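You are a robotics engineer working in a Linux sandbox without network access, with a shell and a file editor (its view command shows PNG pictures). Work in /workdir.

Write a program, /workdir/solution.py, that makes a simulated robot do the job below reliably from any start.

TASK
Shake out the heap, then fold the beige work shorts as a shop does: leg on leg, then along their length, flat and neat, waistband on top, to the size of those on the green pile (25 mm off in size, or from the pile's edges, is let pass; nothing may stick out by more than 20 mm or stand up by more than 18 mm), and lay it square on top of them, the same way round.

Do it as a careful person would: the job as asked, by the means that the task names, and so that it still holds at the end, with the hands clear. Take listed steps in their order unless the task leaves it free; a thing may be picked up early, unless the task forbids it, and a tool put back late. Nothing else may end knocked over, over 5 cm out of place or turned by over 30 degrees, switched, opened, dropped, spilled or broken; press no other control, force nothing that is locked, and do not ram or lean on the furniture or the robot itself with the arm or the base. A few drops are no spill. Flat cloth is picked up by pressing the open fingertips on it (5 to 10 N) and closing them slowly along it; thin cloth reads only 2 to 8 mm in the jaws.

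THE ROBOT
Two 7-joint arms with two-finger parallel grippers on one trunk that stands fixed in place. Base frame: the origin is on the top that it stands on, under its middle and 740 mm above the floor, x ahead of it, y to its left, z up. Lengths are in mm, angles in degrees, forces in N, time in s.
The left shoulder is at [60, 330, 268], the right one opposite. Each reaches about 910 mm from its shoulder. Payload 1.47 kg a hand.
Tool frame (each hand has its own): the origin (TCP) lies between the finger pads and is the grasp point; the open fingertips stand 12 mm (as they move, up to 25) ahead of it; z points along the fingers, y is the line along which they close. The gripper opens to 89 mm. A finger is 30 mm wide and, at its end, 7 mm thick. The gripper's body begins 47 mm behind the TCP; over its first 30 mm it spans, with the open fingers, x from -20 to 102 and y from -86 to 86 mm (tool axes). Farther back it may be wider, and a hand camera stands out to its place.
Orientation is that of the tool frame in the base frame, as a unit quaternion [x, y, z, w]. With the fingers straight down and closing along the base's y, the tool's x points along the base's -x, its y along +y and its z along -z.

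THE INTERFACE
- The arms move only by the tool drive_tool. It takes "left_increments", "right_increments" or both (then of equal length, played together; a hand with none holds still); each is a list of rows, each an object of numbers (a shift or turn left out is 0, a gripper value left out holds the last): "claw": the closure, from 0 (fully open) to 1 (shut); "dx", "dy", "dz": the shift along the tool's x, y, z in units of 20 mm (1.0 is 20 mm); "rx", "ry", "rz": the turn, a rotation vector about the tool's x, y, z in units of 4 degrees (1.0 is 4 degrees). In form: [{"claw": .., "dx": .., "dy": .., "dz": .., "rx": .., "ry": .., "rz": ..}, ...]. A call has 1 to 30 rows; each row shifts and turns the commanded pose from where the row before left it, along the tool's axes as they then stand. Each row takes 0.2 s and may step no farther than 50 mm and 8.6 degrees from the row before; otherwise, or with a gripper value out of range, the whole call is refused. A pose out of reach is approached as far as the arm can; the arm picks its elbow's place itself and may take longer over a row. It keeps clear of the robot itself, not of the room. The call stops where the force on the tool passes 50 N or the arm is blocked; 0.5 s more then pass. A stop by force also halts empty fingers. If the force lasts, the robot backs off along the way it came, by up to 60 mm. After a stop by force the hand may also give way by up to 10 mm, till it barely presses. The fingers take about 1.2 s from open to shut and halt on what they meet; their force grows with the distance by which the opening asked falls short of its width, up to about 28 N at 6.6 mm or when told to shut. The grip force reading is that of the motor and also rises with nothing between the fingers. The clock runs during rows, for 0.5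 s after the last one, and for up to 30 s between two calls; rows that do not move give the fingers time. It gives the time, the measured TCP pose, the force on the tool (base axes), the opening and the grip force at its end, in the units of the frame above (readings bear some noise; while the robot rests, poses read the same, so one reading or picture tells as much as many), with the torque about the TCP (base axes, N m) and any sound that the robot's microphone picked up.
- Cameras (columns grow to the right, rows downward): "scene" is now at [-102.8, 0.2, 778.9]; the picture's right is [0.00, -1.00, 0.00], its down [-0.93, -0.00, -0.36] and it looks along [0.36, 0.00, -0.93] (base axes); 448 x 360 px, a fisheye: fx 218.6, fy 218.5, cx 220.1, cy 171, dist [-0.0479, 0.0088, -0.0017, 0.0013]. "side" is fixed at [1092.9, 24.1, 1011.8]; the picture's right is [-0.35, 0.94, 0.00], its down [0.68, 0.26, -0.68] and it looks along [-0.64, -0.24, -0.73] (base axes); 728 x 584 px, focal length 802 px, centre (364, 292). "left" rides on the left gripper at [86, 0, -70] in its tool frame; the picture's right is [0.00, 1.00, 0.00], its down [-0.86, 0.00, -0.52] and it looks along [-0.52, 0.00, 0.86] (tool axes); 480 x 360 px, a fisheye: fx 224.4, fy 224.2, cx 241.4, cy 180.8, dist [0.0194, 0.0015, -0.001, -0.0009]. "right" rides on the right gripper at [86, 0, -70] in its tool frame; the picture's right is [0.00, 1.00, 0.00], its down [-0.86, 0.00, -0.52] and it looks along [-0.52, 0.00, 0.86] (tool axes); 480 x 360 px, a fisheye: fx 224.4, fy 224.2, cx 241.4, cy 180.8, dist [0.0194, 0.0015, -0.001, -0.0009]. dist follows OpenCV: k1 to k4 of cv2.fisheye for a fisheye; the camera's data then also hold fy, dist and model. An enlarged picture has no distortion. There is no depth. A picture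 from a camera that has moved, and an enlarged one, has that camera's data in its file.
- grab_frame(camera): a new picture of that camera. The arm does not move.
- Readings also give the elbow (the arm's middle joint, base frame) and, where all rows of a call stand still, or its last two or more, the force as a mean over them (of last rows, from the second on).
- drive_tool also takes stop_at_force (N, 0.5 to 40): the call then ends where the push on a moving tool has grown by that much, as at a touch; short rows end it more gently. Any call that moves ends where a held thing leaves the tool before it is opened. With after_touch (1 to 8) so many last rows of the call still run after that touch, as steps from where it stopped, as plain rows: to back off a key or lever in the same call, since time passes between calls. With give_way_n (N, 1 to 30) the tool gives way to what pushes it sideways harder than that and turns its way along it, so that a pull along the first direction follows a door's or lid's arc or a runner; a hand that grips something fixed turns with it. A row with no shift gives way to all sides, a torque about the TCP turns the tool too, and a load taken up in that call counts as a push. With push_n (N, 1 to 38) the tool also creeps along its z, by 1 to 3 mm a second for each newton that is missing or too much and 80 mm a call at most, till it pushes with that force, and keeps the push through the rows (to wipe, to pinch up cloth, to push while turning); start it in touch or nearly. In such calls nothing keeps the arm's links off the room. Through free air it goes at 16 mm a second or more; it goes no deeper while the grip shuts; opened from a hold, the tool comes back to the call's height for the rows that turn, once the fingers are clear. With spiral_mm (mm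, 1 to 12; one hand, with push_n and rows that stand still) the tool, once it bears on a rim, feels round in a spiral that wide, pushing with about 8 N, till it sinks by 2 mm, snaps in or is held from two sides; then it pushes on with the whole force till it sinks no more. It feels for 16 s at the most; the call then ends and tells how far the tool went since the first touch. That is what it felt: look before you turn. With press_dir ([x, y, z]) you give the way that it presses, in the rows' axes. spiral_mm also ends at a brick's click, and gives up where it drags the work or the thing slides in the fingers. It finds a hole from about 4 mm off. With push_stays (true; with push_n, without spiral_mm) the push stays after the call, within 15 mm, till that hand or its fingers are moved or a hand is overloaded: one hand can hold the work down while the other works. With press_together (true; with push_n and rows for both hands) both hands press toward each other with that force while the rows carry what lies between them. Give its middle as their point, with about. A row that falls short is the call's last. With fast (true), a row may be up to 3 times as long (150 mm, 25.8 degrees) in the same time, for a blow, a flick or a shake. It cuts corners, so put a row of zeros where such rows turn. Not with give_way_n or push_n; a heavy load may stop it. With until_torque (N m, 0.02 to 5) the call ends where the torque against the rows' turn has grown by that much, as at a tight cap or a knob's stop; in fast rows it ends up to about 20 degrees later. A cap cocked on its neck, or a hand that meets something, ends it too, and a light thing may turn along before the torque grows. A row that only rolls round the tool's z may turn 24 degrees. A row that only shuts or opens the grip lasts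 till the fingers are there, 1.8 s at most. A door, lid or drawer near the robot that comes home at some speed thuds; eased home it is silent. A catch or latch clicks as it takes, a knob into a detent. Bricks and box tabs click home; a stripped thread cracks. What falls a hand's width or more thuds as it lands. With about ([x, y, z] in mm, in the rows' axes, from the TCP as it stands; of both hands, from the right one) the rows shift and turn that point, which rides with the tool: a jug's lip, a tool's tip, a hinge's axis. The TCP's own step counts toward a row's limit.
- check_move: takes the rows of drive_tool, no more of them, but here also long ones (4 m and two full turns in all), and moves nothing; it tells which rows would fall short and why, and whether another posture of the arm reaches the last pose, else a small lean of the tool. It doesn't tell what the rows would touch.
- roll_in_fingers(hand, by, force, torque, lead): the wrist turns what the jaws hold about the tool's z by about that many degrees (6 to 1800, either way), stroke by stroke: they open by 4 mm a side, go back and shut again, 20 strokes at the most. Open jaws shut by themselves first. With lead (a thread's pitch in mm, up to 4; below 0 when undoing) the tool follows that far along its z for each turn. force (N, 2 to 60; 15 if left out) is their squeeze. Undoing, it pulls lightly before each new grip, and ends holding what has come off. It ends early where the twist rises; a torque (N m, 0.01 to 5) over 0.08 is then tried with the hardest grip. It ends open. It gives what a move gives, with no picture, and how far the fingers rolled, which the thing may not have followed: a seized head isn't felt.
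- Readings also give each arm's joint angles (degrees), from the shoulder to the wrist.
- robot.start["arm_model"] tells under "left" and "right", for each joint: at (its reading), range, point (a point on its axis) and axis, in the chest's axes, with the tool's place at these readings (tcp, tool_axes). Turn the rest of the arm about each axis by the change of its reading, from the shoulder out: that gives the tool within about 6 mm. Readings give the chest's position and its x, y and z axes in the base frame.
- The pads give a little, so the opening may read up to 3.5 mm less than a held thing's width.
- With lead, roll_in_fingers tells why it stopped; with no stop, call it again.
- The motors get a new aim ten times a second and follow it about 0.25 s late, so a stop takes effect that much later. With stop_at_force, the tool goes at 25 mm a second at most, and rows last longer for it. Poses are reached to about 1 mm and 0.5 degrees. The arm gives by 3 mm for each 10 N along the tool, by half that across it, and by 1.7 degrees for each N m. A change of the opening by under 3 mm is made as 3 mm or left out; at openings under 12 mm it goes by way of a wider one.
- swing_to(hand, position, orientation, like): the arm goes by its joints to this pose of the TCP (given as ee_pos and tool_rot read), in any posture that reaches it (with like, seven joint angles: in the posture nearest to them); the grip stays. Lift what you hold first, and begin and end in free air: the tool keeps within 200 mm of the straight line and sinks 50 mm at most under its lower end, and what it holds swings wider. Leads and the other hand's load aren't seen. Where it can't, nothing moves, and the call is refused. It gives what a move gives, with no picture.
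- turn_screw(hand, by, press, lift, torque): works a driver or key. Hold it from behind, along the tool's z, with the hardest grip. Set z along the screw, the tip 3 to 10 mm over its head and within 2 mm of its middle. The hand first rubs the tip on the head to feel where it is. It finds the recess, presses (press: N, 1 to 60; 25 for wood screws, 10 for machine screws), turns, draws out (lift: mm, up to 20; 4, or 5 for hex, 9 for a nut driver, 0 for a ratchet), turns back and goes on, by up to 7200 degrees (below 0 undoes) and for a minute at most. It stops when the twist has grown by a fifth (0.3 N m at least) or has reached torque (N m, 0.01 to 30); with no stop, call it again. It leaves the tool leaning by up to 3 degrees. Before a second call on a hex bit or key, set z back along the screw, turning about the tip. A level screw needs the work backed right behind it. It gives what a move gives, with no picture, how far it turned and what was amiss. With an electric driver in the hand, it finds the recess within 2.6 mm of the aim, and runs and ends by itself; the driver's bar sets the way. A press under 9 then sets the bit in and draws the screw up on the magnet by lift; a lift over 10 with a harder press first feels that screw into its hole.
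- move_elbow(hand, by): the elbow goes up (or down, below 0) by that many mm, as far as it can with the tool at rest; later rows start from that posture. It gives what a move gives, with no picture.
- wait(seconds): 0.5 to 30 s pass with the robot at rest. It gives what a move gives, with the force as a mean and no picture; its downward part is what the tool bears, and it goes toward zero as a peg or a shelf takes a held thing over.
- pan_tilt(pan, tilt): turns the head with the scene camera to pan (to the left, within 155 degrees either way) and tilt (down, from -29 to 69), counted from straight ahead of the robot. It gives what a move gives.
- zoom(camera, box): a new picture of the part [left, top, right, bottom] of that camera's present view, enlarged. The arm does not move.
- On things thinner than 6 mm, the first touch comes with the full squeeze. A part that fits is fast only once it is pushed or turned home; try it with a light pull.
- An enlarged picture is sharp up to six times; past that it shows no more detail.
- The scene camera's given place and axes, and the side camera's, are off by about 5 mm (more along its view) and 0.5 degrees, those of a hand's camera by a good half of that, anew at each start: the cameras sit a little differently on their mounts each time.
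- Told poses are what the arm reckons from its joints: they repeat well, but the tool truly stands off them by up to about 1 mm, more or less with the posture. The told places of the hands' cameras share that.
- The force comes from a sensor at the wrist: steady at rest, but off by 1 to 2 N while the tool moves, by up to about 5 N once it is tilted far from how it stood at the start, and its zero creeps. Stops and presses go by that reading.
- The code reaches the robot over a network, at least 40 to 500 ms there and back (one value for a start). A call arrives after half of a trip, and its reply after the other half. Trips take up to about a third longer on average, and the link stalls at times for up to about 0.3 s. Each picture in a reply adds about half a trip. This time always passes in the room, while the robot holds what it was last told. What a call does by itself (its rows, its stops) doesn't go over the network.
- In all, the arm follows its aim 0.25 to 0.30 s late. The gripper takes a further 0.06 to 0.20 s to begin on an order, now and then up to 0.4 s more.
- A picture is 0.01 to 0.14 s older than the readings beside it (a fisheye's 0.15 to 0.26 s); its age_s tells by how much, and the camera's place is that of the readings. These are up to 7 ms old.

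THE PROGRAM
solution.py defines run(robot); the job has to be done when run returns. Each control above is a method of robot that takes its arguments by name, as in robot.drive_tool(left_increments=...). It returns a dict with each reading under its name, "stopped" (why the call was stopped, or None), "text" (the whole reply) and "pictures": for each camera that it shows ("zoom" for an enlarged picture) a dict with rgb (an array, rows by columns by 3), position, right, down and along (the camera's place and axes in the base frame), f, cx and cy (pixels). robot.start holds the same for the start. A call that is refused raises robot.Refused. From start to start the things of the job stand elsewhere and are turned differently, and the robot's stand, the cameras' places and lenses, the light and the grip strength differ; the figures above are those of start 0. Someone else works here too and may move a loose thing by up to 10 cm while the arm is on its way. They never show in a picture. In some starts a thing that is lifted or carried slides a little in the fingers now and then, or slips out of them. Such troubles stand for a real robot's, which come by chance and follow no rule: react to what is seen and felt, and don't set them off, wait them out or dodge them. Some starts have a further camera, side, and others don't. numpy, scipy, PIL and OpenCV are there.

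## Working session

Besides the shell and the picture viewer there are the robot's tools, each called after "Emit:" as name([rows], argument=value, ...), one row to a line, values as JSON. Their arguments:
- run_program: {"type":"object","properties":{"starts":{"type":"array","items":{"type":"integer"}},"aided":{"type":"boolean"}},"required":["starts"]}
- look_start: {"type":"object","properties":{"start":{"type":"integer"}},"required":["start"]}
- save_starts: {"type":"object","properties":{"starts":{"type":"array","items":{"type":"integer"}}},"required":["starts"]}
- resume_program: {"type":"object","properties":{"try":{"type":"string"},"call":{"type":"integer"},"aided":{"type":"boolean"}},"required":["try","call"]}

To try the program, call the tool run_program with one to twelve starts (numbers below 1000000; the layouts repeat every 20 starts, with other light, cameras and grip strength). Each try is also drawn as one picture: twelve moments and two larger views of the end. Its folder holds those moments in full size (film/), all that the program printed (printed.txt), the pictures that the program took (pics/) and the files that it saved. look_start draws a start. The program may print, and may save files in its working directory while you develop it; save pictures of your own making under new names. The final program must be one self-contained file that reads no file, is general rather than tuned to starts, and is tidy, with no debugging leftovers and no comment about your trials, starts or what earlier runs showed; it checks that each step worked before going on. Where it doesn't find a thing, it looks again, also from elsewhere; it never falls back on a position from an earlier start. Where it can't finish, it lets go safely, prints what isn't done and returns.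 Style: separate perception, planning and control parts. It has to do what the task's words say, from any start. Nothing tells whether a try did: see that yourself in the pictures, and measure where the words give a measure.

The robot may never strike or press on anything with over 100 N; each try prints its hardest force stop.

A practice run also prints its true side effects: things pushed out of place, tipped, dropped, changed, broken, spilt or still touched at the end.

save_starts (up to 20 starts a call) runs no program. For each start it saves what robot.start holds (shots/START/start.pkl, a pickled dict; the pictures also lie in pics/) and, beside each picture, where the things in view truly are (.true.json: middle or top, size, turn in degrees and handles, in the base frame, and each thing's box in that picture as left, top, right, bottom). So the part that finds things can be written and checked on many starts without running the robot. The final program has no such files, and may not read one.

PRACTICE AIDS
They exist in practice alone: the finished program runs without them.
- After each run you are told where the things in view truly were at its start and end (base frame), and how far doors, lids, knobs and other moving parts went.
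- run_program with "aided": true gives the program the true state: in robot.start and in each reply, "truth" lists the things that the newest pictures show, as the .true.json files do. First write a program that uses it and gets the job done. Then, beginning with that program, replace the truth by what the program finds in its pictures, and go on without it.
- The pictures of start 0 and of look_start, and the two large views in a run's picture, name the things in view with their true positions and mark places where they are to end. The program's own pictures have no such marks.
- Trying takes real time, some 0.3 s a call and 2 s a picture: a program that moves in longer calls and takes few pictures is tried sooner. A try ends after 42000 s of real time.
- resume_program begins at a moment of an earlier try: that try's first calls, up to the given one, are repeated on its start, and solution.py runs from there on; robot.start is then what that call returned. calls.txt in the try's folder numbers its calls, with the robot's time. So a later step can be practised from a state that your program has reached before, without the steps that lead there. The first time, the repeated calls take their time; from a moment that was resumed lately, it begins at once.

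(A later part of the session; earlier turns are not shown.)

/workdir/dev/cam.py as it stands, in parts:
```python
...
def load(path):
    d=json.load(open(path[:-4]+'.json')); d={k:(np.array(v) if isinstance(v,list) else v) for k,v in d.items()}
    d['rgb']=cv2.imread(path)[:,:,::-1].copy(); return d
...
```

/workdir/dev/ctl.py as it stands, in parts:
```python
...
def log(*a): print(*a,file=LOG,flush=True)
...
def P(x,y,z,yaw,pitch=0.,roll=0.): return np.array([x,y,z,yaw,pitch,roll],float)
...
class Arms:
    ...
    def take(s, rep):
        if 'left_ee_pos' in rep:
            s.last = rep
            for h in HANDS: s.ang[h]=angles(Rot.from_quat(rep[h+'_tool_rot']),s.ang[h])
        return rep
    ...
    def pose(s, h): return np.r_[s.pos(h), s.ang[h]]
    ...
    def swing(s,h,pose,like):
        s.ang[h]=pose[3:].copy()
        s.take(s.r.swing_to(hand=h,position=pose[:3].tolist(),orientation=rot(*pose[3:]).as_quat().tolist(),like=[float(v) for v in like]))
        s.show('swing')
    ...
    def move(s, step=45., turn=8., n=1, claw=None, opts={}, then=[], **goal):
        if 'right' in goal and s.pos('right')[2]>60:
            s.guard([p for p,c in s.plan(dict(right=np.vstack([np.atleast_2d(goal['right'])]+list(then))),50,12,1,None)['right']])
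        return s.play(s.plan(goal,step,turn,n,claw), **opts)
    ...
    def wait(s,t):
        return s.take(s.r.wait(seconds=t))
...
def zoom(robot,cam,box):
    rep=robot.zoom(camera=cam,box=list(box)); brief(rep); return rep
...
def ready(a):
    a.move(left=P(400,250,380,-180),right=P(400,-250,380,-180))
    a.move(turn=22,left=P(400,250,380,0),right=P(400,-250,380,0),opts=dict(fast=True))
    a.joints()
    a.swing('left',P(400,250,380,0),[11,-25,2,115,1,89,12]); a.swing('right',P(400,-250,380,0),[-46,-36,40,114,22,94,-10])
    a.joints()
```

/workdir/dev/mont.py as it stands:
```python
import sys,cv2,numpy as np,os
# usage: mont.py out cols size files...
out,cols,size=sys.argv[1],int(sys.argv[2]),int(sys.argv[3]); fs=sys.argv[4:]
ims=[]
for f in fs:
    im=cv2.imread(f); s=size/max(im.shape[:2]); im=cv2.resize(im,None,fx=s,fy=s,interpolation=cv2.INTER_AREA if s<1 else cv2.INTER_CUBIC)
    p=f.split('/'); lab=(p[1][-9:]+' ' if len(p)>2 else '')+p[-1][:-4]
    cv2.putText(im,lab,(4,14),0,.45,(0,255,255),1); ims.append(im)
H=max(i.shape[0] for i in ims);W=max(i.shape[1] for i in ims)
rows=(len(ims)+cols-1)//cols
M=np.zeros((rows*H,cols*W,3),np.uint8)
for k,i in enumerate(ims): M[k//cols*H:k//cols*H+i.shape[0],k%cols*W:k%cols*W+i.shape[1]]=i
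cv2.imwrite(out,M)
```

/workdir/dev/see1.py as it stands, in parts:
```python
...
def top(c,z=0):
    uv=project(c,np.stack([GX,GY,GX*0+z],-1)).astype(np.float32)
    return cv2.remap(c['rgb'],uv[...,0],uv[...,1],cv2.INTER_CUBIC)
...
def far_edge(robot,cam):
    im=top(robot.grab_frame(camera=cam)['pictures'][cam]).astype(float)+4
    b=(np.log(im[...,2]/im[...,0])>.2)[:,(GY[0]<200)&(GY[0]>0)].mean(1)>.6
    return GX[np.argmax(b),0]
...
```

View /workdir/start0/pics/000_side.png

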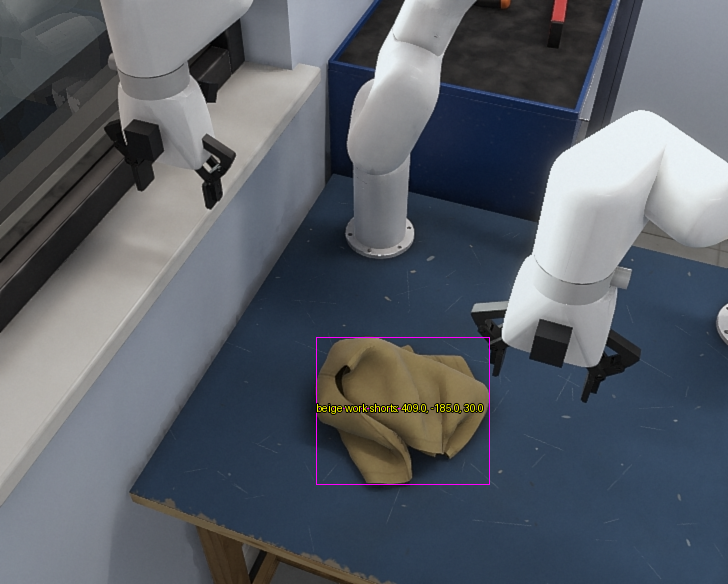

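```bash
cd /workdir; ls runs/010_start3 runs/010_start3/pics runs/010_start3/film; cat runs/010_start3/log.txt | cut -c1-220; cat shots/0/pics/*scene.true.json | head -80
```

```text
runs/010_start3:
calls.txt
film
film.png
log.txt
pics
printed.txt
solution.py
top01.png

runs/010_start3/film:
00_0s.png
01_8s.png
02_14s.png
03_23s.png
04_29s.png
05_34s.png
06_40s.png
07_45s.png
08_51s.png
09_64s.png
10_69s.png
11_70s.png

runs/010_start3/pics:
000_left.json
000_left.png
000_right.json
000_right.png
000_scene.json
000_scene.png
000_side.json
000_side.png
008_right.json
008_right.png
018_zoom.json
018_zoom.png
019_side.json
019_side.png
020_left.json
020_left.png
022_left.json
022_left.png
025_left.json
025_left.png
027_left.json
027_left.png
034_zoom.json
034_zoom.png
035_side.json
035_side.png
039_zoom.json
039_zoom.png
040_side.json
040_side.png
044_zoom.json
044_zoom.png
045_side.json
045_side.png
048_right.json
048_right.png
050_zoom.json
050_zoom.png
t=4.5 r=3 L [400, 249, 380, -180, 0, 0] F[-0.1, 0.0, 0.1] w88.9 g0 R [399, -251, 380, -180, 0, 0] F[-0.1, -0.2, 0.0] w88.9 g0 gap 173 
t=7.9 r=5 L [400, 251, 380, 0, 0, 0] F[-0.1, 0.0, 0.0] w88.9 g0 R [400, -249, 380, 0, 0, 0] F[-0.3, 0.0, 0.0] w88.9 g0 gap 59 
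left [6.9, -23.9, 4.6, 115.1, 2.0, 88.9, 10.8] [-10.9, 333.9, 557.1]
right [-7.2, -24.9, 15.4, 114.9, 6.3, 89.3, 6.7] [-15.1, -306.1, 555.1]
t=9.0 r=6 L [400, 249, 380, 0, 0, 0] F[0.0, 0.0, 0.1] w88.9 g0 R [400, -249, 380, 0, 0, 0] F[-0.4, 0.0, 0.0] w88.9 g0 gap 59 swing
t=10.7 r=7 L [400, 249, 380, 0, 0, 0] F[0.0, 0.1, 0.0] w88.9 g0 R [400, -250, 380, 0, 0, 0] F[-0.2, -0.2, 0.0] w88.9 g0 gap 157 swing
left [9.0, -23.8, 3.2, 115.1, 1.5, 88.8, 11.6] [-10.0, 338.0, 557.1]
right [-44.1, -34.5, 39.2, 114.1, 21.0, 93.7, -8.9] [-12.1, -214.2, 532.0]
t=11.8 r=8 L [400, 249, 380, 0, 0, 0] F[0.0, 0.0, 0.0] w88.9 g0 R [369, -199, 421, 0, 15, 0] F[0.0, -0.2, 0.0] w88.9 g0 gap 185 
E 562.0 V 1
t=14.5 r=10 L [400, 249, 380, 0, 0, 0] F[0.0, 0.1, 0.0] w88.9 g0 R [281, -272, 149, 19, 0, 0] F[-0.2, 0.0, 0.3] w88.9 g0 gap 162 
t=16.2 r=14 L [400, 249, 380, 0, 0, 0] F[-0.1, 0.1, 0.0] w88.9 g0 R [282, -273, 38, 19, 0, 0] F[-0.1, 0.1, 0.6] w35.9 g0 gap 93 
t=22.8 r=109 L [400, 249, 380, 0, 0, 0] F[0.0, 0.0, 0.0] w88.9 g0 R [284, -273, 28, 19, 0, 0] F[0.6, -0.8, 5.5] w4.3 g5 gap 90 pinch
t=24.5 r=131 L [400, 249, 380, 0, 0, 0] F[0.0, 0.2, 0.1] w88.9 g0 R [282, -273, 198, 19, 0, 0] F[0.0, 0.1, -0.9] w2.7 g28 gap 109 
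t=28.5 r=170 L [450, 250, 501, -75, 85, 0] F[-0.3, 0.0, 0.2] w88.9 g0 R [430, -60, 861, 50, 90, 0] F[-0.9, -0.3, -4.1] w2.3 g28 gap 46 
   own [[388, -104, 423], [470, 37, 220], [439, 49, 525], [442, -36, 850]] neck [401.0, 19.0, 672.0] open 0.12 top 871.0
[443.  57. 526.] -97.26324474058455
t=35.3 r=239 L [451, 118, 546, -97, 90, 0] F[-0.1, 0.0, 0.0] w88.9 g0 R [430, -60, 860, 50, 90, 0] F[-0.8, -0.1, -3.4] w2.3 g28 gap 46 
t=37.0 r=269 L [441, 49, 546, -97, 90, 0] F[-0.2, -0.1, 0.1] w88.9 g0 R [430, -61, 860, 50, 90, 0] F[-0.9, -0.1, -3.4] w2.3 g28 gap 46 
t=39.8 r=308 L [441, 49, 546, -97, 90, 0] F[-0.2, 0.0, 0.2] w2.0 g28 R [430, -60, 860, 50, 90, 0] F[-0.9, -0.1, -3.5] w2.3 g28 gap 46 grip
t=42.8 r=359 L [450, 110, 560, -70, 10, 0] F[-0.1, 0.0, -1.2] w2.0 g28 R [450, -209, 561, 70, 10, 0] F[-0.4, 0.3, -1.2] w2.3 g28 gap 45 
STOPPED stopped in row 5 (left hand): the force on the tool changed by as much as was asked; the commanded pose now lies on the 
t=45.5 r=390 L [451, 145, 559, -70, 10, 0] F[-0.3, -2.2, -1.5] w2.0 g28 R [450, -207, 562, 70, 10, 0] F[0.0, 2.1, -1.1] w2.3 g28 gap 46 
w 347.8
t=46.6 r=403 L [450, 104, 560, -70, 9, 0] F[-0.3, -1.1, -1.4] w2.0 g28 R [450, -245, 560, 70, 10, 0] F[0.0, 1.4, -0.7] w2.3 g28 gap 39 
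   own [[466, -271, 78], [401, 207, 92], [443, 123, 565], [441, -237, 530]] neck [391.0, -53.0, 496.0] open 0.16 top 567.0
t=49.3 r=427 L [450, 104, 560, -70, 10, 0] F[-0.4, -1.3, -1.6] w2.0 g28 R [450, -244, 558, 70, 10, 0] F[0.1, 1.0, -1.7] w2.3 g28 gap 40 
   own [[469, -298, 73], [412, 159, 85], [443, 123, 565], [442, -235, 529]] neck [399.0, -52.0, 487.0] open 0.16 top 567.0
guard -11.367007690642197 -> 85.1827617081629 [  5.2  -2.3   1.1  63.3   9.7 114.2 -59.3] [-83.9 -12.5  71.7  62.1  24.7 118.1 -70. ]
t=54.7 r=479 L [451, 105, 560, -70, 10, 0] F[-0.2, -1.1, -1.4] w2.0 g28 R [451, -243, 561, 70, 10, 0] F[0.1, 1.1, -1.0] w2.3 g28 gap 76 swing
STOPPED stopped in row 28 (right hand): the arm was blocked (upper arm on something outside); the commanded pose is now the meas
t=64.2 r=554 L [273, 102, 54, -70, 10, 0] F[-0.2, -0.1, -0.1] w2.0 g28 R [280, -239, 53, 71, 9, 0] F[-0.3, 0.1, 0.1] w2.3 g28 gap -61 
   own [[611, -308, -146], [612, 227, -115], [266, 120, 58], [273, -235, 20]] neck [261.0, -58.0, 2.0] open 0.7 top 62.0
t=67.2 r=576 L [273, 102, 54, -70, 10, 0] F[-0.3, 0.1, 0.0] w44.5 g0 R [280, -239, 54, 71, 9, 0] F[-0.2, -0.2, -0.1] w44.9 g0 gap -62 grip
STOPPED stopped in row 2 (right hand): the arm was blocked (upper arm on something outside); the commanded pose is now the measu
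t=69.2 r=585 L [273, 101, 69, -70, 10, 0] F[-0.3, 0.0, 0.1] w44.5 g0 R [290, -234, 66, 71, 8, 0] F[0.1, -0.2, 0.1] w44.9 g0 gap -64 
   own [[603, -307, -147], [611, 227, -115], [229, 123, 15], [265, -241, 9]] neck [261.0, -59.0, 2.0] open 0.7 top 28.0
   own [[603, -307, -147], [611, 227, -115], [229, 123, 15], [265, -241, 9]] neck [261.0, -59.0, 2.0] open 0.7 top 28.0
{"time_s": 0.0, "things": [{"name": "beige work shorts", "centre": [409.0, -185.0, 30.0], "corners": [[552.0, -167.0, 10.0], [423.0, -53.0, 10.0], [291.0, -114.0, 10.0], [368.0, -306.0, 1.0]], "top_z": 111.0, "own_corners": [[458.0, -198.0, 1.0], [464.0, -87.0, 1.0], [350.0, -54.0, 4.0], [312.0, -192.0, 3.0]], "lies_open": 0.19, "neck": [394.0, -102.0, 1.0], "box": [232, 99, 293, 152]}]}
```

```bash
cd /workdir; python3 dev/mont.py tmp/m.png 3 620 runs/010_start3/pics/018_zoom.png runs/010_start3/pics/019_side.png runs/010_start3/pics/040_side.png runs/010_start3/pics/045_side.png runs/010_start3/pics/048_right.png runs/010_start3/top01.png; cat shots/0/pics/*left.true.json; ls runs/002_start1/pics runs/003_start0/pics
```

```text
{"time_s": 0.0, "things": [{"name": "beige work shorts", "centre": [409.0, -185.0, 30.0], "corners": [[552.0, -167.0, 10.0], [423.0, -53.0, 10.0], [291.0, -114.0, 10.0], [368.0, -306.0, 1.0]], "top_z": 111.0, "own_corners": [[458.0, -198.0, 1.0], [464.0, -87.0, 1.0], [350.0, -54.0, 4.0], [312.0, -192.0, 3.0]], "lies_open": 0.19, "neck": [394.0, -102.0, 1.0], "box": [37, -23, 204, 141]}]}runs/002_start1/pics:
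000_left.json
000_left.png
000_right.json
000_right.png
000_scene.json
000_scene.png
000_side.json
000_side.png

runs/003_start0/pics:
000_left.json
000_left.png
000_right.json
000_right.png
000_scene.json
000_scene.png
000_side.json
000_side.png
004_scene.json
004_scene.png
005_left.json
005_left.png
006_right.json
006_right.png
007_zoom.json
007_zoom.png
008_zoom.json
008_zoom.png
009_zoom.json
009_zoom.png
011_zoom.json
011_zoom.png
```

View /workdir/tmp/m.png

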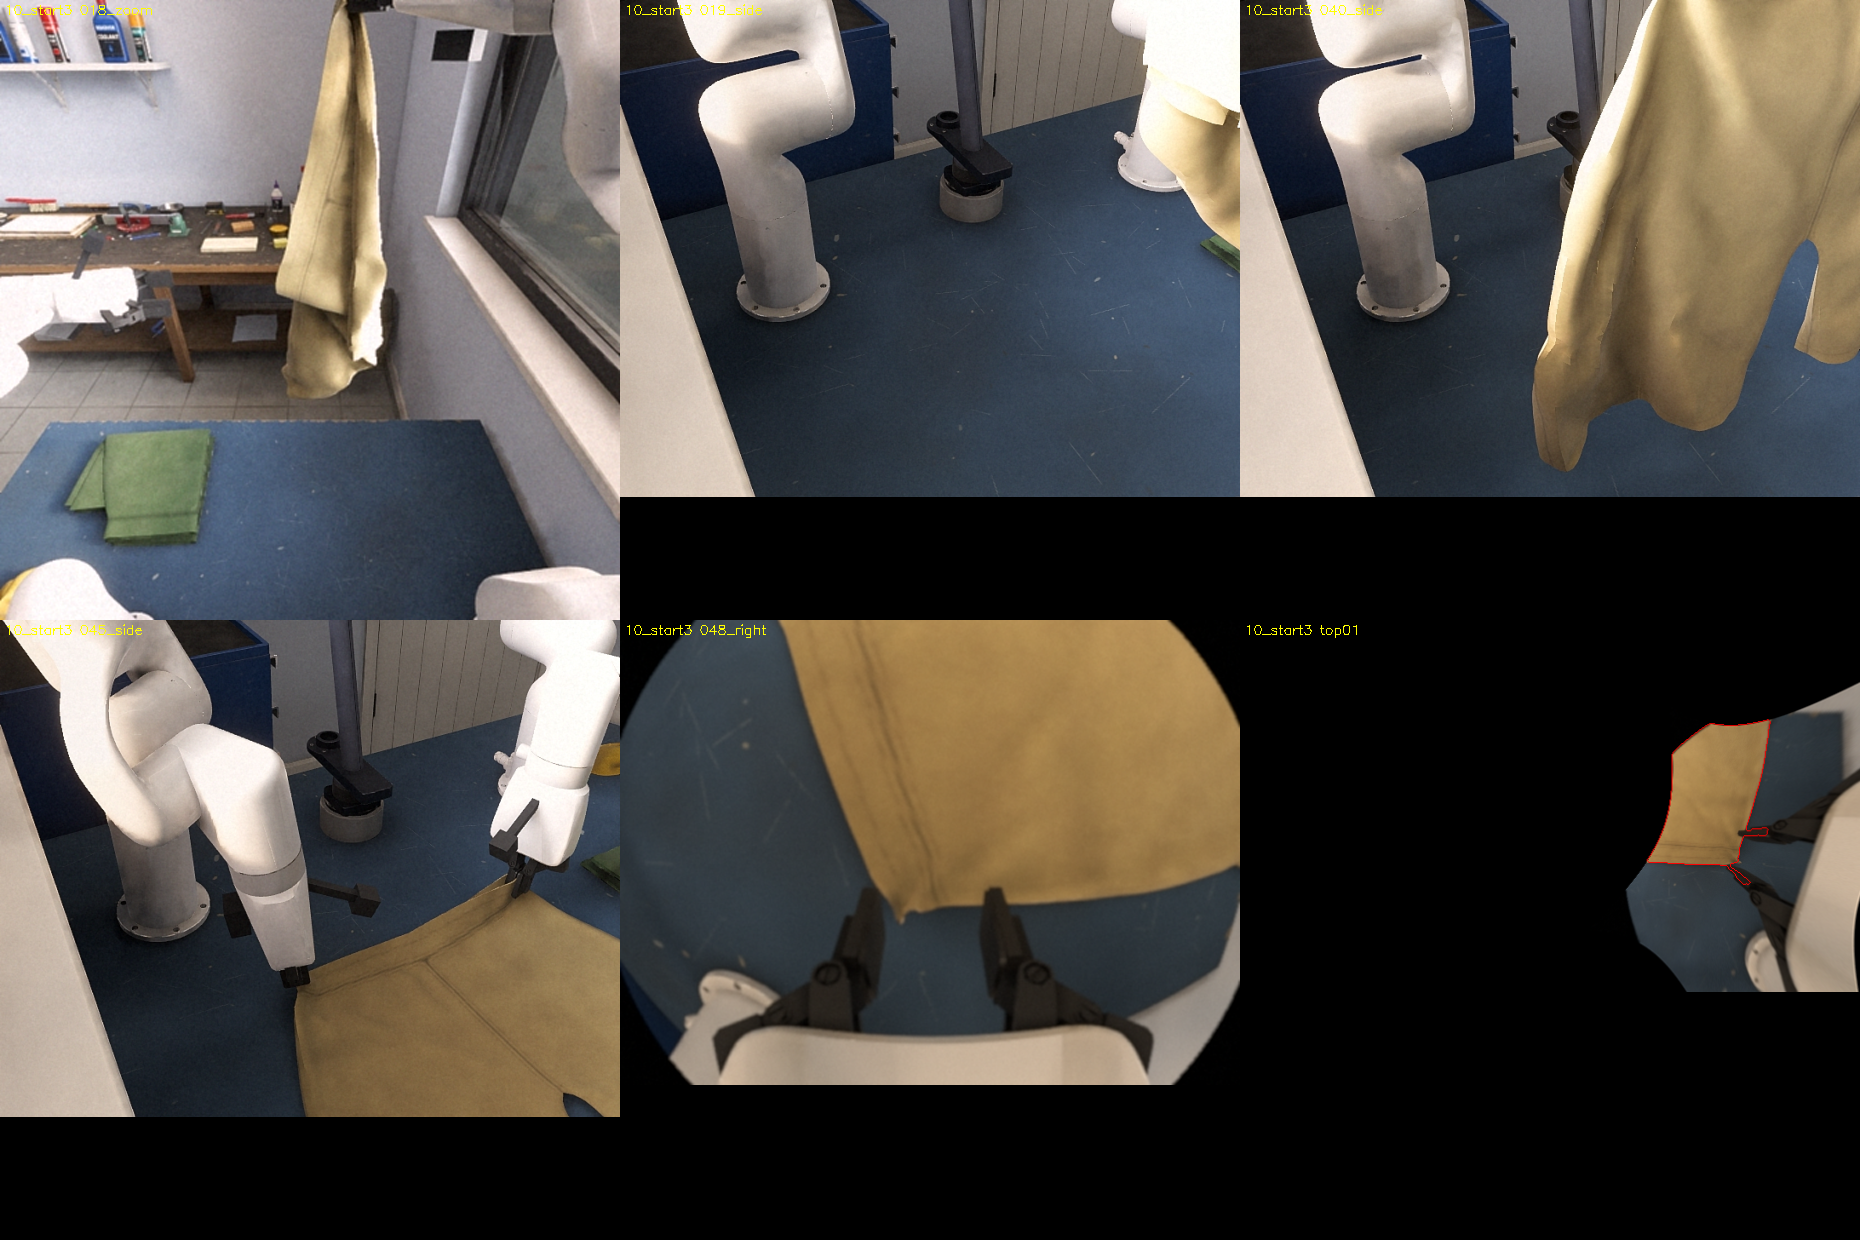

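```bash
cd /workdir; cat > tmp/p.py <<'E'
import json,glob,numpy as np
for s in range(20):
    th={}
    for f in glob.glob(f'shots/{s}/pics/*.true.json'):
        for t in json.load(open(f))['things']: th[t['name']]=t
    if s==1: print(json.dumps(th)[:1500])
    for n,t in th.items():
        if 'green' in n: print(s,n[:30],{k:v for k,v in t.items() if k not in('name','box')})
E
python3 tmp/p.py | cut -c1-1500; grep -h -i "green" runs/010_start0/printed.txt | head; for s in 6 10 13; do sed -n '11,17p' runs/010_start$s/log.txt | cut -c1-200; done
```

```text
{"beige work shorts": {"name": "beige work shorts", "centre": [344.0, -260.0, 30.0], "corners": [[483.0, -222.0, 10.0], [339.0, -127.0, 10.0], [217.0, -206.0, 10.0], [320.0, -385.0, 1.0]], "top_z": 111.0, "own_corners": [[394.0, -266.0, 1.0], [384.0, -155.0, 1.0], [267.0, -138.0, 4.0], [248.0, -281.0, 3.0]], "lies_open": 0.19, "neck": [317.0, -180.0, 1.0], "box": [34, 3, 193, 172]}}
t=12.8 r=9 L [400, 250, 380, 0, 0, 0] F[-0.3, -0.5, 0.0] w88.8 g0 R [364, -176, 149, 4, 0, 0] F[-0.5, -0.3, 0.1] w88.8 g0 gap 198 
t=14.2 r=12 L [400, 250, 380, 0, 0, 0] F[-0.1, -0.4, -0.1] w88.8 g0 R [364, -175, 39, 4, 0, 0] F[0.0, -0.2, 0.4] w36.0 g0 gap 201 
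t=20.6 r=102 L [400, 250, 380, 0, 0, 0] F[-0.2, -0.3, 0.0] w88.8 g0 R [366, -174, 28, 4, 0, 0] F[0.4, 0.2, 5.9] w3.6 g7 gap 204 pinch
t=22.0 r=122 L [400, 250, 380, 0, 0, 0] F[-0.3, -0.2, 0.1] w88.8 g0 R [365, -175, 198, 4, 0, 0] F[-0.5, -0.3, -0.8] w3.3 g7 gap 191 
STOPPED stopped in row 16 (right hand): the held thing left the tool; the commanded pose is now the measured one
t=26.2 r=165 L [450, 249, 500, -75, 85, 0] F[-0.1, -0.7, 0.8] w88.8 g0 R [430, -60, 860, 50, 90, 0] F[-0.5, -1.0, 0.9] w0.9 g0 gap 75 
   own [[442, -120, 2], [440, 96, 1], [331, -51, 2], [357, 40, 1]] neck [409.0, -130.0, 14.0] open 0.22 top 93.0
t=14.9 r=10 L [400, 250, 380, 0, 0, 0] F[-0.2, 0.1, -0.1] w88.9 g0 R [373, -323, 149, 49, 0, 0] F[-0.2, 0.1, -0.3] w88.9 g0 gap 114 
t=17.1 r=20 L [400, 250, 380, 0, 0, 0] F[0.0, 0.1, 0.3] w88.9 g0 R [374, -325, 39, 49, 0, 0] F[0.2, -0.1, -0.1] w35.9 g0 gap 60 
t=23.9 r=115 L [400, 250, 380, 0, 0, 0] F[0.2, 0.0, 0.3] w88.9 g0 R [376, -325, 27, 49, 0, 0] F[-0.1, 0.1, 6.4] w3.9 g4 gap 48 pinch
t=25.7 r=138 L [400, 250, 380, 0, 0, 0] F[0.1, 0.1, 0.2] w88.9 g0 R [373, -325, 197, 49, 0, 0] F[0.4, -0.1, -1.3] w3.5 g3 gap 123 
STOPPED stopped in row 9 (right hand): the held thing left the tool; the commanded pose is now the measured one
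t=28.2 r=168 L [425, 250, 441, -38, 43, 0] F[0.2, 0.2, 0.4] w88.9 g0 R [402, -191, 530, 50, 45, 0] F[1.2, -0.5, 0.0] w0.0 g22 gap 103 
   own [[471, -264, 1], [447, -137, 1], [302, -172, 5], [337, -158, 23]] neck [320.0, -260.0, 11.0] open 0.19 top 103.0
t=14.8 r=10 L [400, 250, 380, 0, 0, 0] F[-0.2, 0.2, 0.2] w88.8 g0 R [357, -326, 150, 51, 0, 0] F[0.3, -0.2, 0.4] w88.8 g0 gap 116 
t=16.1 r=14 L [400, 250, 380, 0, 0, 0] F[-0.2, 0.2, -0.1] w88.8 g0 R [357, -327, 38, 51, 0, 0] F[0.1, -0.1, 0.3] w35.6 g0 gap 67 
t=22.7 r=109 L [400, 250, 380, 0, 0, 0] F[-0.1, 0.3, 0.0] w88.8 g0 R [359, -327, 28, 51, 0, 0] F[1.1, -0.2, 6.8] w4.4 g7 gap 58 pinch
t=24.2 r=130 L [400, 250, 380, 0, 0, 0] F[-0.2, 0.2, -0.1] w88.8 g0 R [356, -326, 196, 51, 0, 0] F[0.3, -0.1, -0.7] w4.0 g7 gap 123 
STOPPED stopped in row 14 (right hand): the held thing left the tool; the commanded pose is now the measured one
t=27.8 r=170 L [443, 250, 484, -64, 73, 0] F[0.2, 0.1, -0.5] w88.8 g0 R [420, -96, 768, 51, 78, 0] F[0.7, 1.6, 1.3] w0.0 g23 gap 80 
   own [[356, -120, 2], [498, 14, 2], [388, 48, 7], [493, -54, 67]] neck [336.0, -105.0, 27.0] open 0.21 top 94.0
```

```bash
cd /workdir; ls runs/010_start16/pics | grep png | tr '\n' ' '; python3 dev/mont.py tmp/m.png 3 620 runs/010_start16/top01.png $(ls runs/010_start16/pics/*.png | tail -2) runs/003_start0/pics/007_zoom.png runs/003_start0/pics/008_zoom.png runs/003_start0/pics/009_zoom.png
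```

```text
000_left.png 000_right.png 000_scene.png 000_side.png 008_right.png 018_zoom.png 019_side.png 020_left.png 022_left.png 025_left.png 027_left.png 033_zoom.png 034_side.png 038_zoom.png 039_side.png 043_zoom.png 044_side.png 048_right.png 049_zoom.png 
```

View /workdir/tmp/m.png

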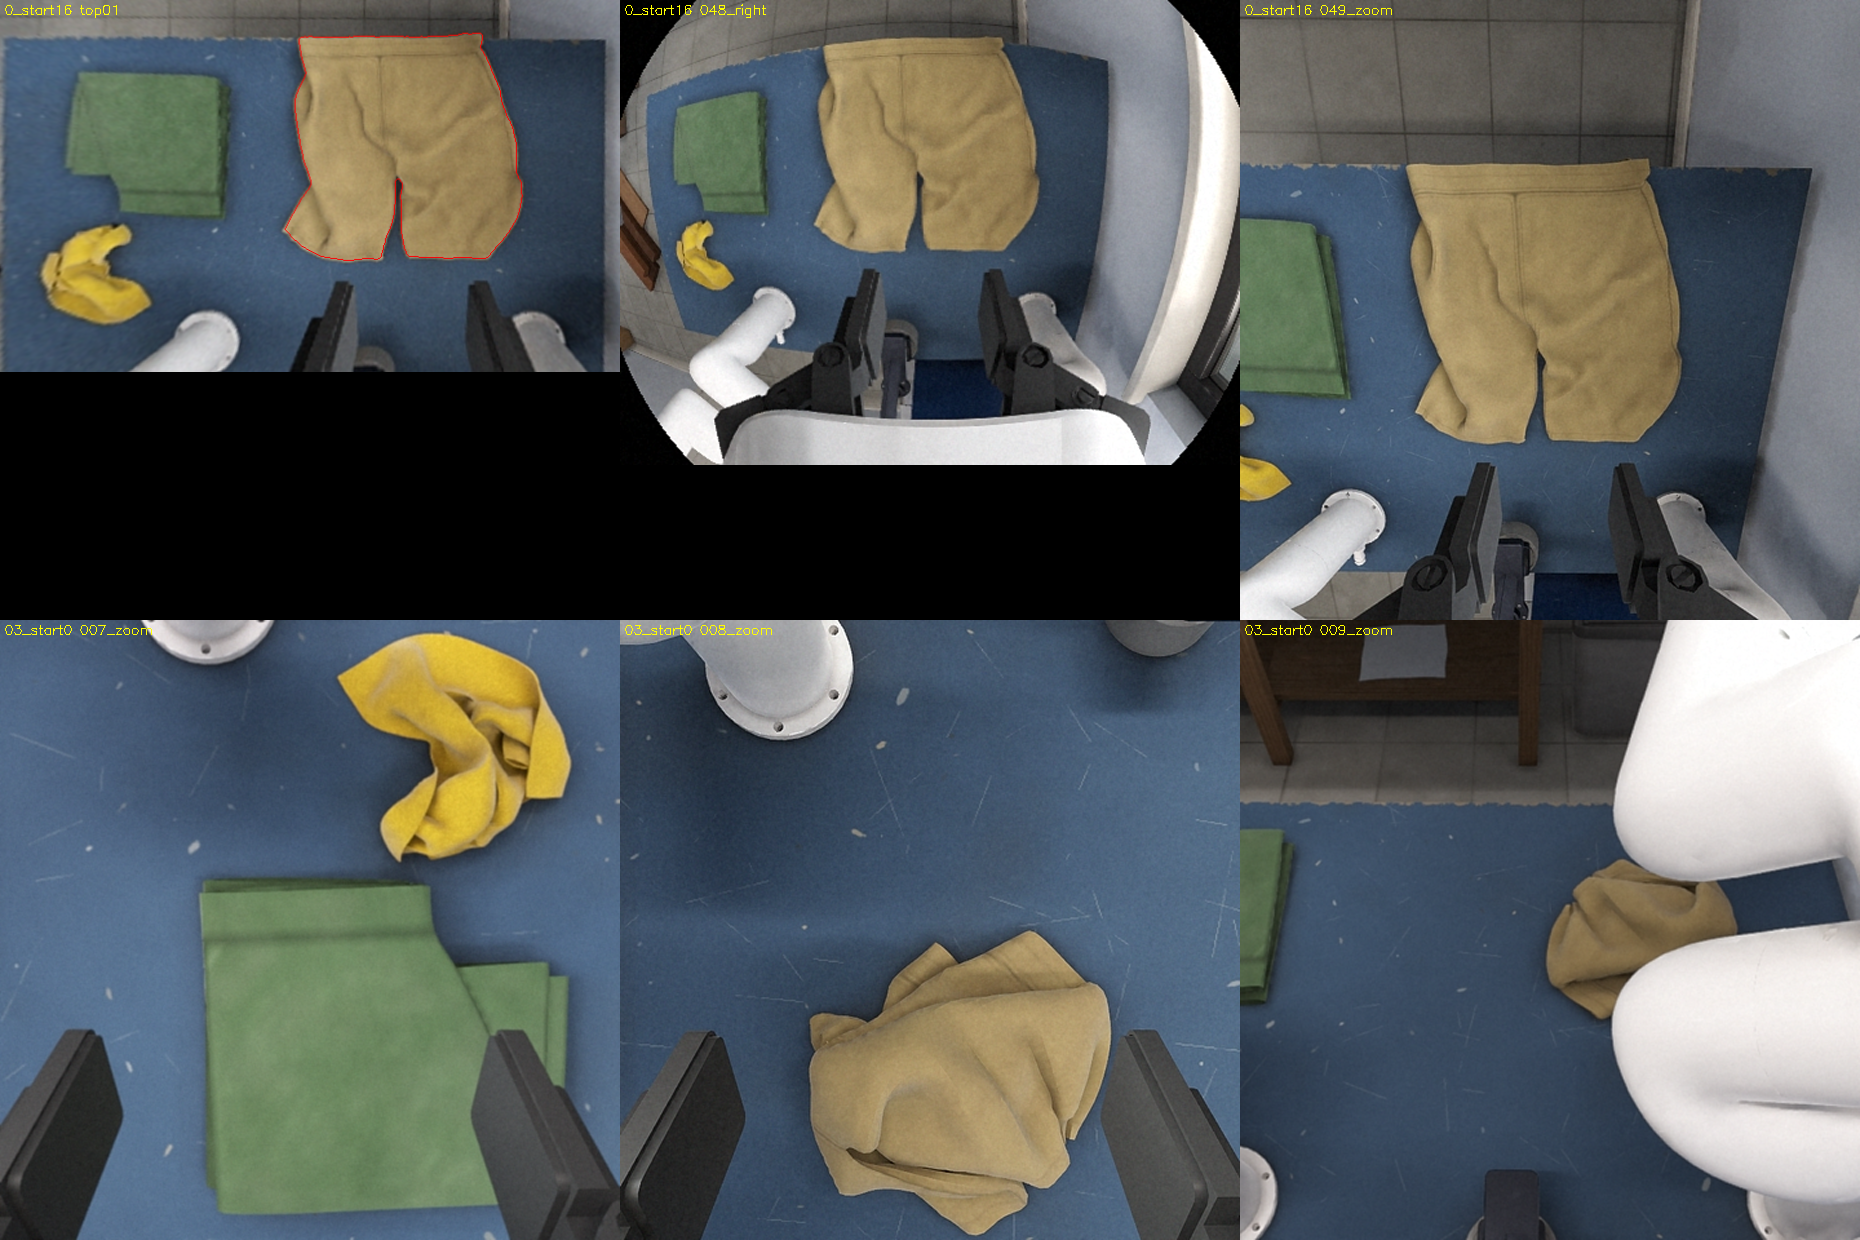

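```bash
cd /workdir; cat > tmp/p.py <<'E'
import sys; sys.path.insert(0,'dev')
import json,glob,numpy as np,cv2,cam,re
c=cam.load('runs/010_start3/pics/045_side.png'); a=cam.top(c,100,700,-450,350,1,3)
c=cam.load('runs/003_start0/pics/007_zoom.png'); b=cam.top(c,100,700,100,700,1,32)
im=np.hstack([a,b])[:,:,::-1].copy()
for x in range(0,im.shape[1],100): im[:,x]=(0,255,255)
for y in range(0,600,100): im[y]=(0,255,255)
cv2.imwrite('tmp/m.png',im)
E
python3 tmp/p.py; ls runs/010_start3/film; grep -rh -i "green" runs/*/printed.txt | head -3; grep -l green -r runs/*/*.txt shots | head; grep -h "own" runs/*/log.txt | python3 -c "
import sys,re,numpy as np
D=[]
for l in sys.stdin:
    m=re.search(r'own (\[\[.*?\]\])',l)
    if m:
        p=np.array(eval(m.group(1))); D.append([np.linalg.norm(p[i]-p[j]) for i,j in [(0,1),(2,3),(0,3),(1,2),(0,2),(1,3)]])
print(np.sort(D,0)[-5:].round())"
```

```text
00_0s.png
01_8s.png
02_14s.png
03_23s.png
04_29s.png
05_34s.png
06_40s.png
07_45s.png
08_51s.png
09_64s.png
10_69s.png
11_70s.png
t=5.7 ('l', [400.9, 419.5, 330.1], [0.1, -0.1, -0.2], 88.8, 0.0) ('r', [329.7, -199.7, 329.7], [0.3, 0.1, 0.1], 88.8, 0.1) [{'name': 'beige work shorts', 'centre': [409.0, -185.0, 30.0], 'corners': [[552.0, -167.0, 10.0], [423.0, -53.0, 10.0], [291.0, -114.0, 10.0], [368.0, -306.0, 1.0]], 'top_z': 111.0, 'own_corners': [[458.0, -198.0, 1.0], [464.0, -87.0, 1.0], [350.0, -54.0, 4.0], [312.0, -192.0, 3.0]], 'lies_open': 0.19, 'neck': [394.0, -102.0, 1.0]}, {'name': 'folded green shorts', 'centre': [455.0, 492.0, 24.0], 'size': [317.0, 278.0, 16.0], 'yaw': 93.0, 'tilt': 0, 'foot_top_z': [16.0, 32.0]}, {'name': 'folded green shorts', 'centre': [463.0, 492.0, 8.0], 'size': [317.0, 278.0, 16.0], 'yaw': 90.0, 'tilt': 0, 'foot_top_z': [-3.0, 18.0]}, {'name': 'duster',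 'centre': [216.0, 554.0, 19.0], 'corners': [[298.0, 500.0, 4.0], [240.0, 640.0, 6.0], [116.0, 581.0, 12.0], [134.0, 445.0, 2.0]], 'top_z': 62.0, 'own_corners': [[298.0, 500.0, 4.0], [230.0, 561.0, 1.0], [246.0, 602.0, 25.0], [134.0, 445.0, 2.0]], 'lies_open': 0.28}]
t=10.5 ('l', [398.9, 201.5, 149.3], [-0.3, 0.1, 0.0], 88.8, 0.1) ('r', [329.7, -199.7, 329.7], [0.3, 0.0, 0.3], 88.8, 0.1) [{'name': 'beige work shorts', 'centre': [409.0, -185.0, 30.0], 'corners': [[552.0, -167.0, 10.0], [423.0, -53.0, 10.0], [291.0, -114.0, 10.0], [368.0, -306.0, 1.0]], 'top_z': 111.0, 'own_corners': [[458.0, -198.0, 1.0], [464.0, -87.0, 1.0], [350.0, -54.0, 4.0], [312.0, -192.0, 3.0]], 'lies_open': 0.19, 'neck': [394.0, -102.0, 1.0]}, {'name': 'folded green shorts', 'centre': [455.0, 492.0, 24.0], 'size': [317.0, 278.0, 16.0], 'yaw': 93.0, 'tilt': 0, 'foot_top_z': [16.0, 32.0]}, {'name': 'folded green shorts', 'centre': [463.0, 492.0, 8.0], 'size': [317.0, 278.0, 16.0], 'yaw': 90.0, 'tilt': 0, 'foot_top_z': [-3.0, 18.0]}, {'name': 'duster', 'centre': [216.0, 554.0, 19.0], 'corners': [[298.0, 500.0, 4.0], [240.0, 640.0, 6.0], [116.0, 581.0, 12.0], [134.0, 445.0, 2.0]], 'top_z': 62.0, 'own_corners': [[298.0, 500.0, 4.0], [230.0, 561.0, 1.0], [246.0, 602.0, 25.0], [134.0, 445.0, 2.0]], 'lies_open': 0.28}]
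runs/003_start0/printed.txt
[[536. 361. 462. 485. 635. 625.]
 [626. 362. 466. 485. 636. 635.]
 [630. 363. 466. 486. 648. 635.]
 [634. 366. 467. 486. 663. 638.]
 [639. 366. 467. 489. 672. 657.]]
```

View /workdir/tmp/m.png

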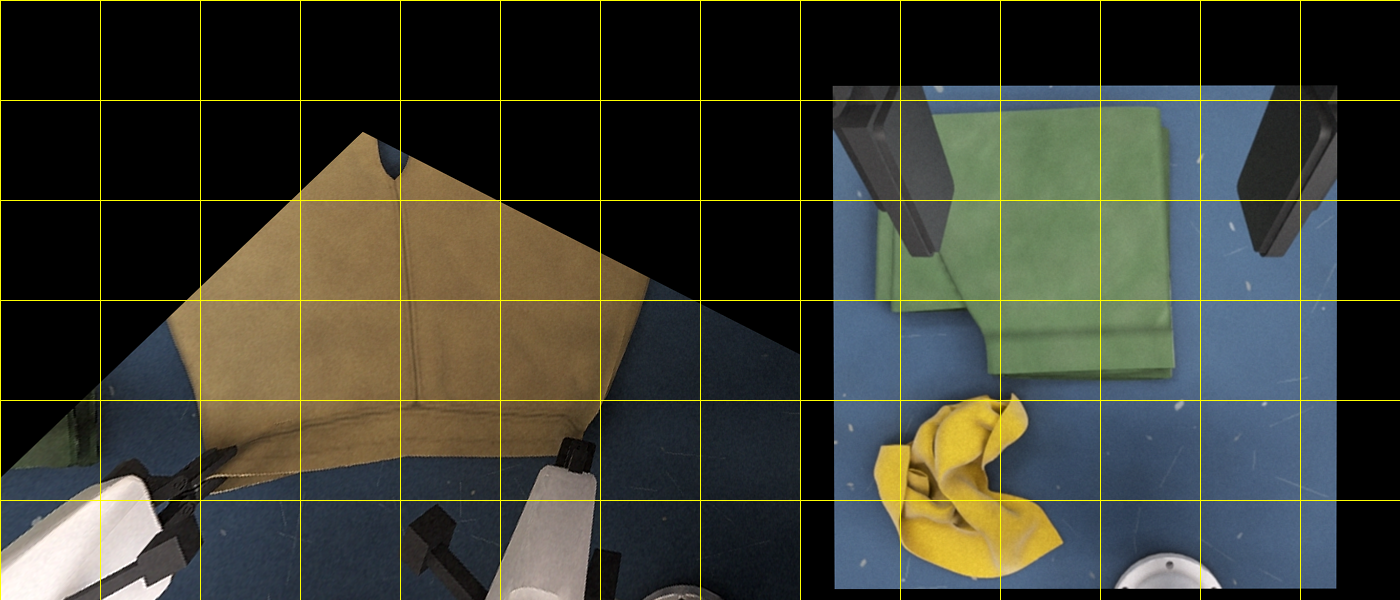

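```bash
cd /workdir; cat > tmp/p.py <<'E'
import sys; sys.path.insert(0,'dev')
import json,glob,numpy as np,cv2,cam,re
def box(c,yaw,z):
    a=np.radians(yaw); u=np.array([np.cos(a),np.sin(a)]); v=np.array([-u[1],u[0]])
    return np.array([[*(np.array(c)+u*158.5*i+v*139*j),z] for i,j in [(1,1),(1,-1),(-1,-1),(-1,1),(1,1)]])
ims=[]
for f in ['runs/003_start0/pics/005_left.png','runs/003_start0/pics/007_zoom.png','runs/010_start0/pics/008_right.png','runs/010_start0/pics/018_zoom.png']:
    c=cam.load(f); im=cam.top(c,250,680,260,720,.7,32)[:,:,::-1].copy()
    b=box((455,492),93,32); pts=np.c_[(720-b[:,1])/.7,(680-b[:,0])/.7].astype(np.int32); cv2.polylines(im,[pts],0,(0,0,255),1)
    ims.append(im)
cv2.imwrite('tmp/m.png',np.vstack([np.hstack(ims[:2]),np.hstack(ims[2:])]))
E
python3 tmp/p.py
```

```text
(no output)
```

View /workdir/tmp/m.png

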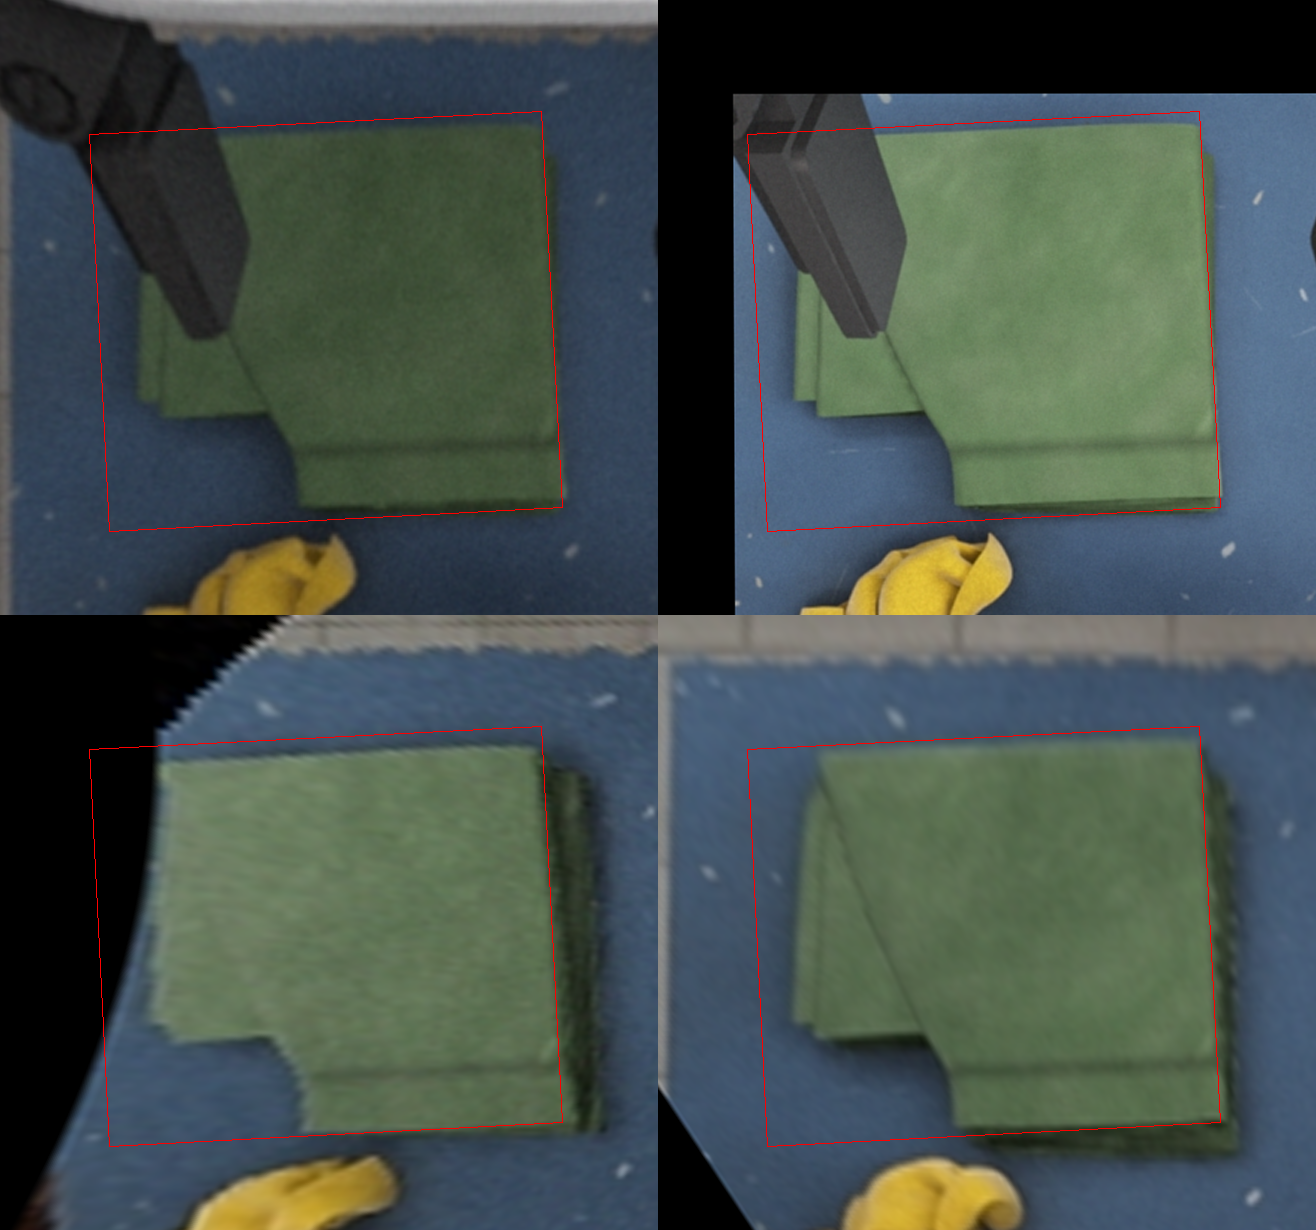

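View /workdir/runs/010_start16/film.png

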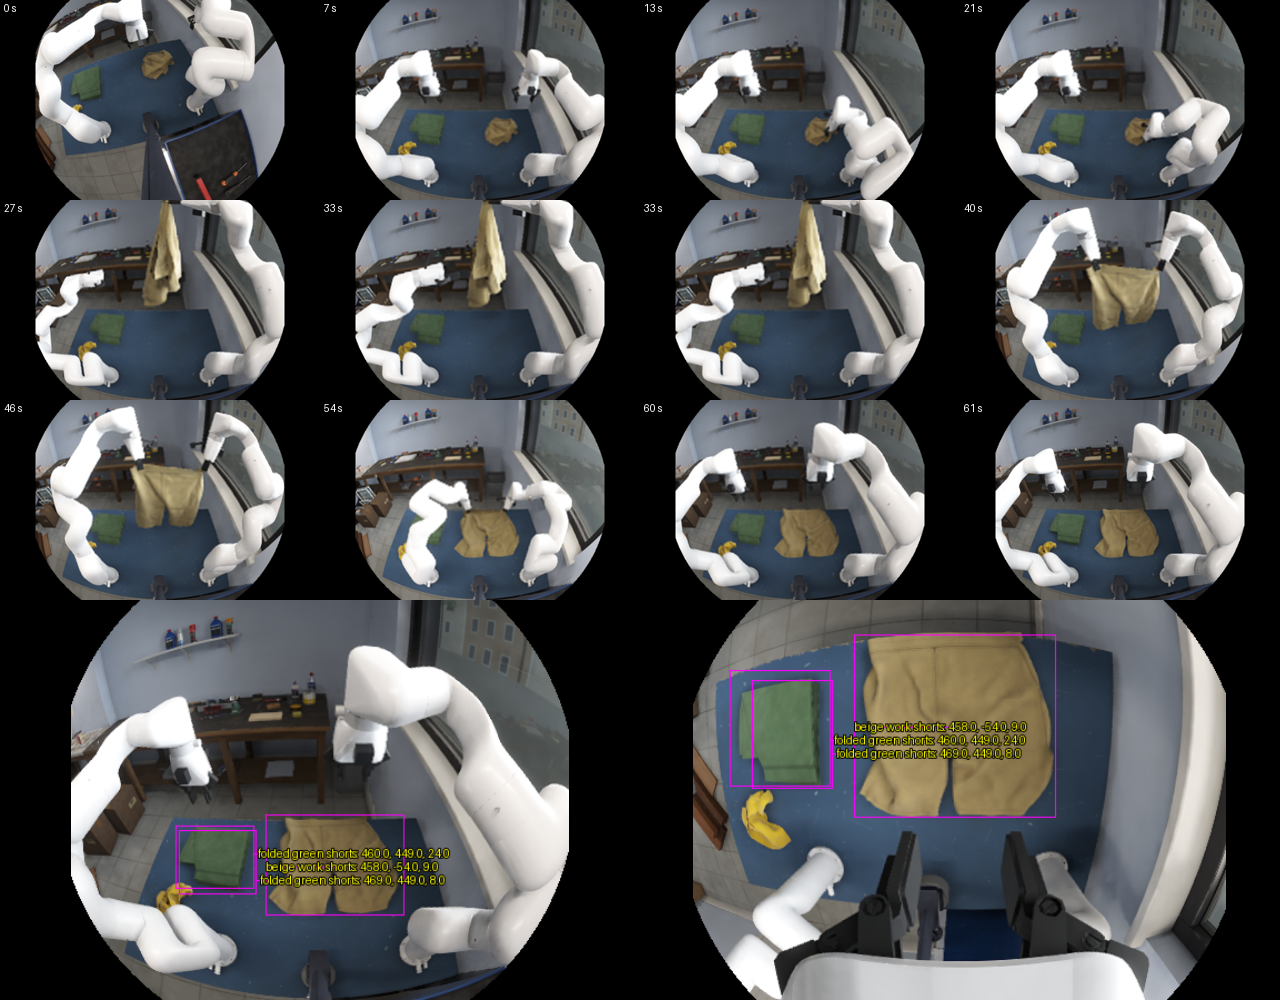

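```bash
cd /workdir; cat dev/ctl.py dev/see1.py > solution.py; cat >> solution.py <<'E'
def run(robot):
    a=Arms(robot); ready(a); D=[]
    a.guard=lambda *x,**k:None
    robot.pan_tilt(pan=0,tilt=55)
    def rec(tag): D.append(dict(tag=tag,**{k:v for k,v in a.last.items() if k.startswith(('left_','right_'))}))
    def go(tag,n,**g):
        s={h:a.pose(h) for h in g}
        for t in np.arange(1,n+1)/n:
            a.move(**{h:s[h]+(g[h]-s[h])*t for h in g}); rec(tag)
    a.move(left=P(300,500,380,0))
    rep=robot.zoom(camera='scene',box=[60,20,380,340])
    log([t for t in rep['truth'] if 'green' in t['name'] or 'dust' in t['name']])
    a.move(right=P(370,-200,420,0,15)); log('E',far_edge(robot,'right'))
    s=int(robot.start['right_ee_pos'][0]*10)%3
    for like in ([-84,-12,72,62,25,118,-70],[-40,-10,45,70,20,100,-80],[-100,-40,80,80,50,110,-100]):
        a.move(right=P(450,-200,500,70,10))
        a.swing('right',P(450,-200,540,70,10),like); rec('swing')
        go('a',3,right=P(620,-200,400,70,10)); go('b',3,right=P(610,-200,180,70,10)); go('c',5,right=P(330,-200,180,70,10))
        a.wait(2); rec('wait')
        a.take(robot.move_elbow(hand='right',by=-20)); rec('elbow-20')
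        a.take(robot.move_elbow(hand='right',by=-20)); rec('elbow-20')
        go('d',2,right=P(260,-170,180,70,0))
        go('e',4,right=P(450,-200,500,70,10))
    go('f',4,right=P(400,-100,300,0,0)); go('g',6,right=P(550,150,200,30,30)); go('h',4,right=P(590,330,200,50,60)); go('i',6,right=P(400,-100,300,0,0))
    go('l1',4,left=P(400,200,300,-70,0));go('l2',4,left=P(200,170,180,-70,0));go('l3',4,left=P(600,170,300,-70,0));go('l4',4,left=P(600,600,200,0,0,40))
    pickle.dump(D,open('D.pkl','wb'))
E
```

```text
(no output)
```

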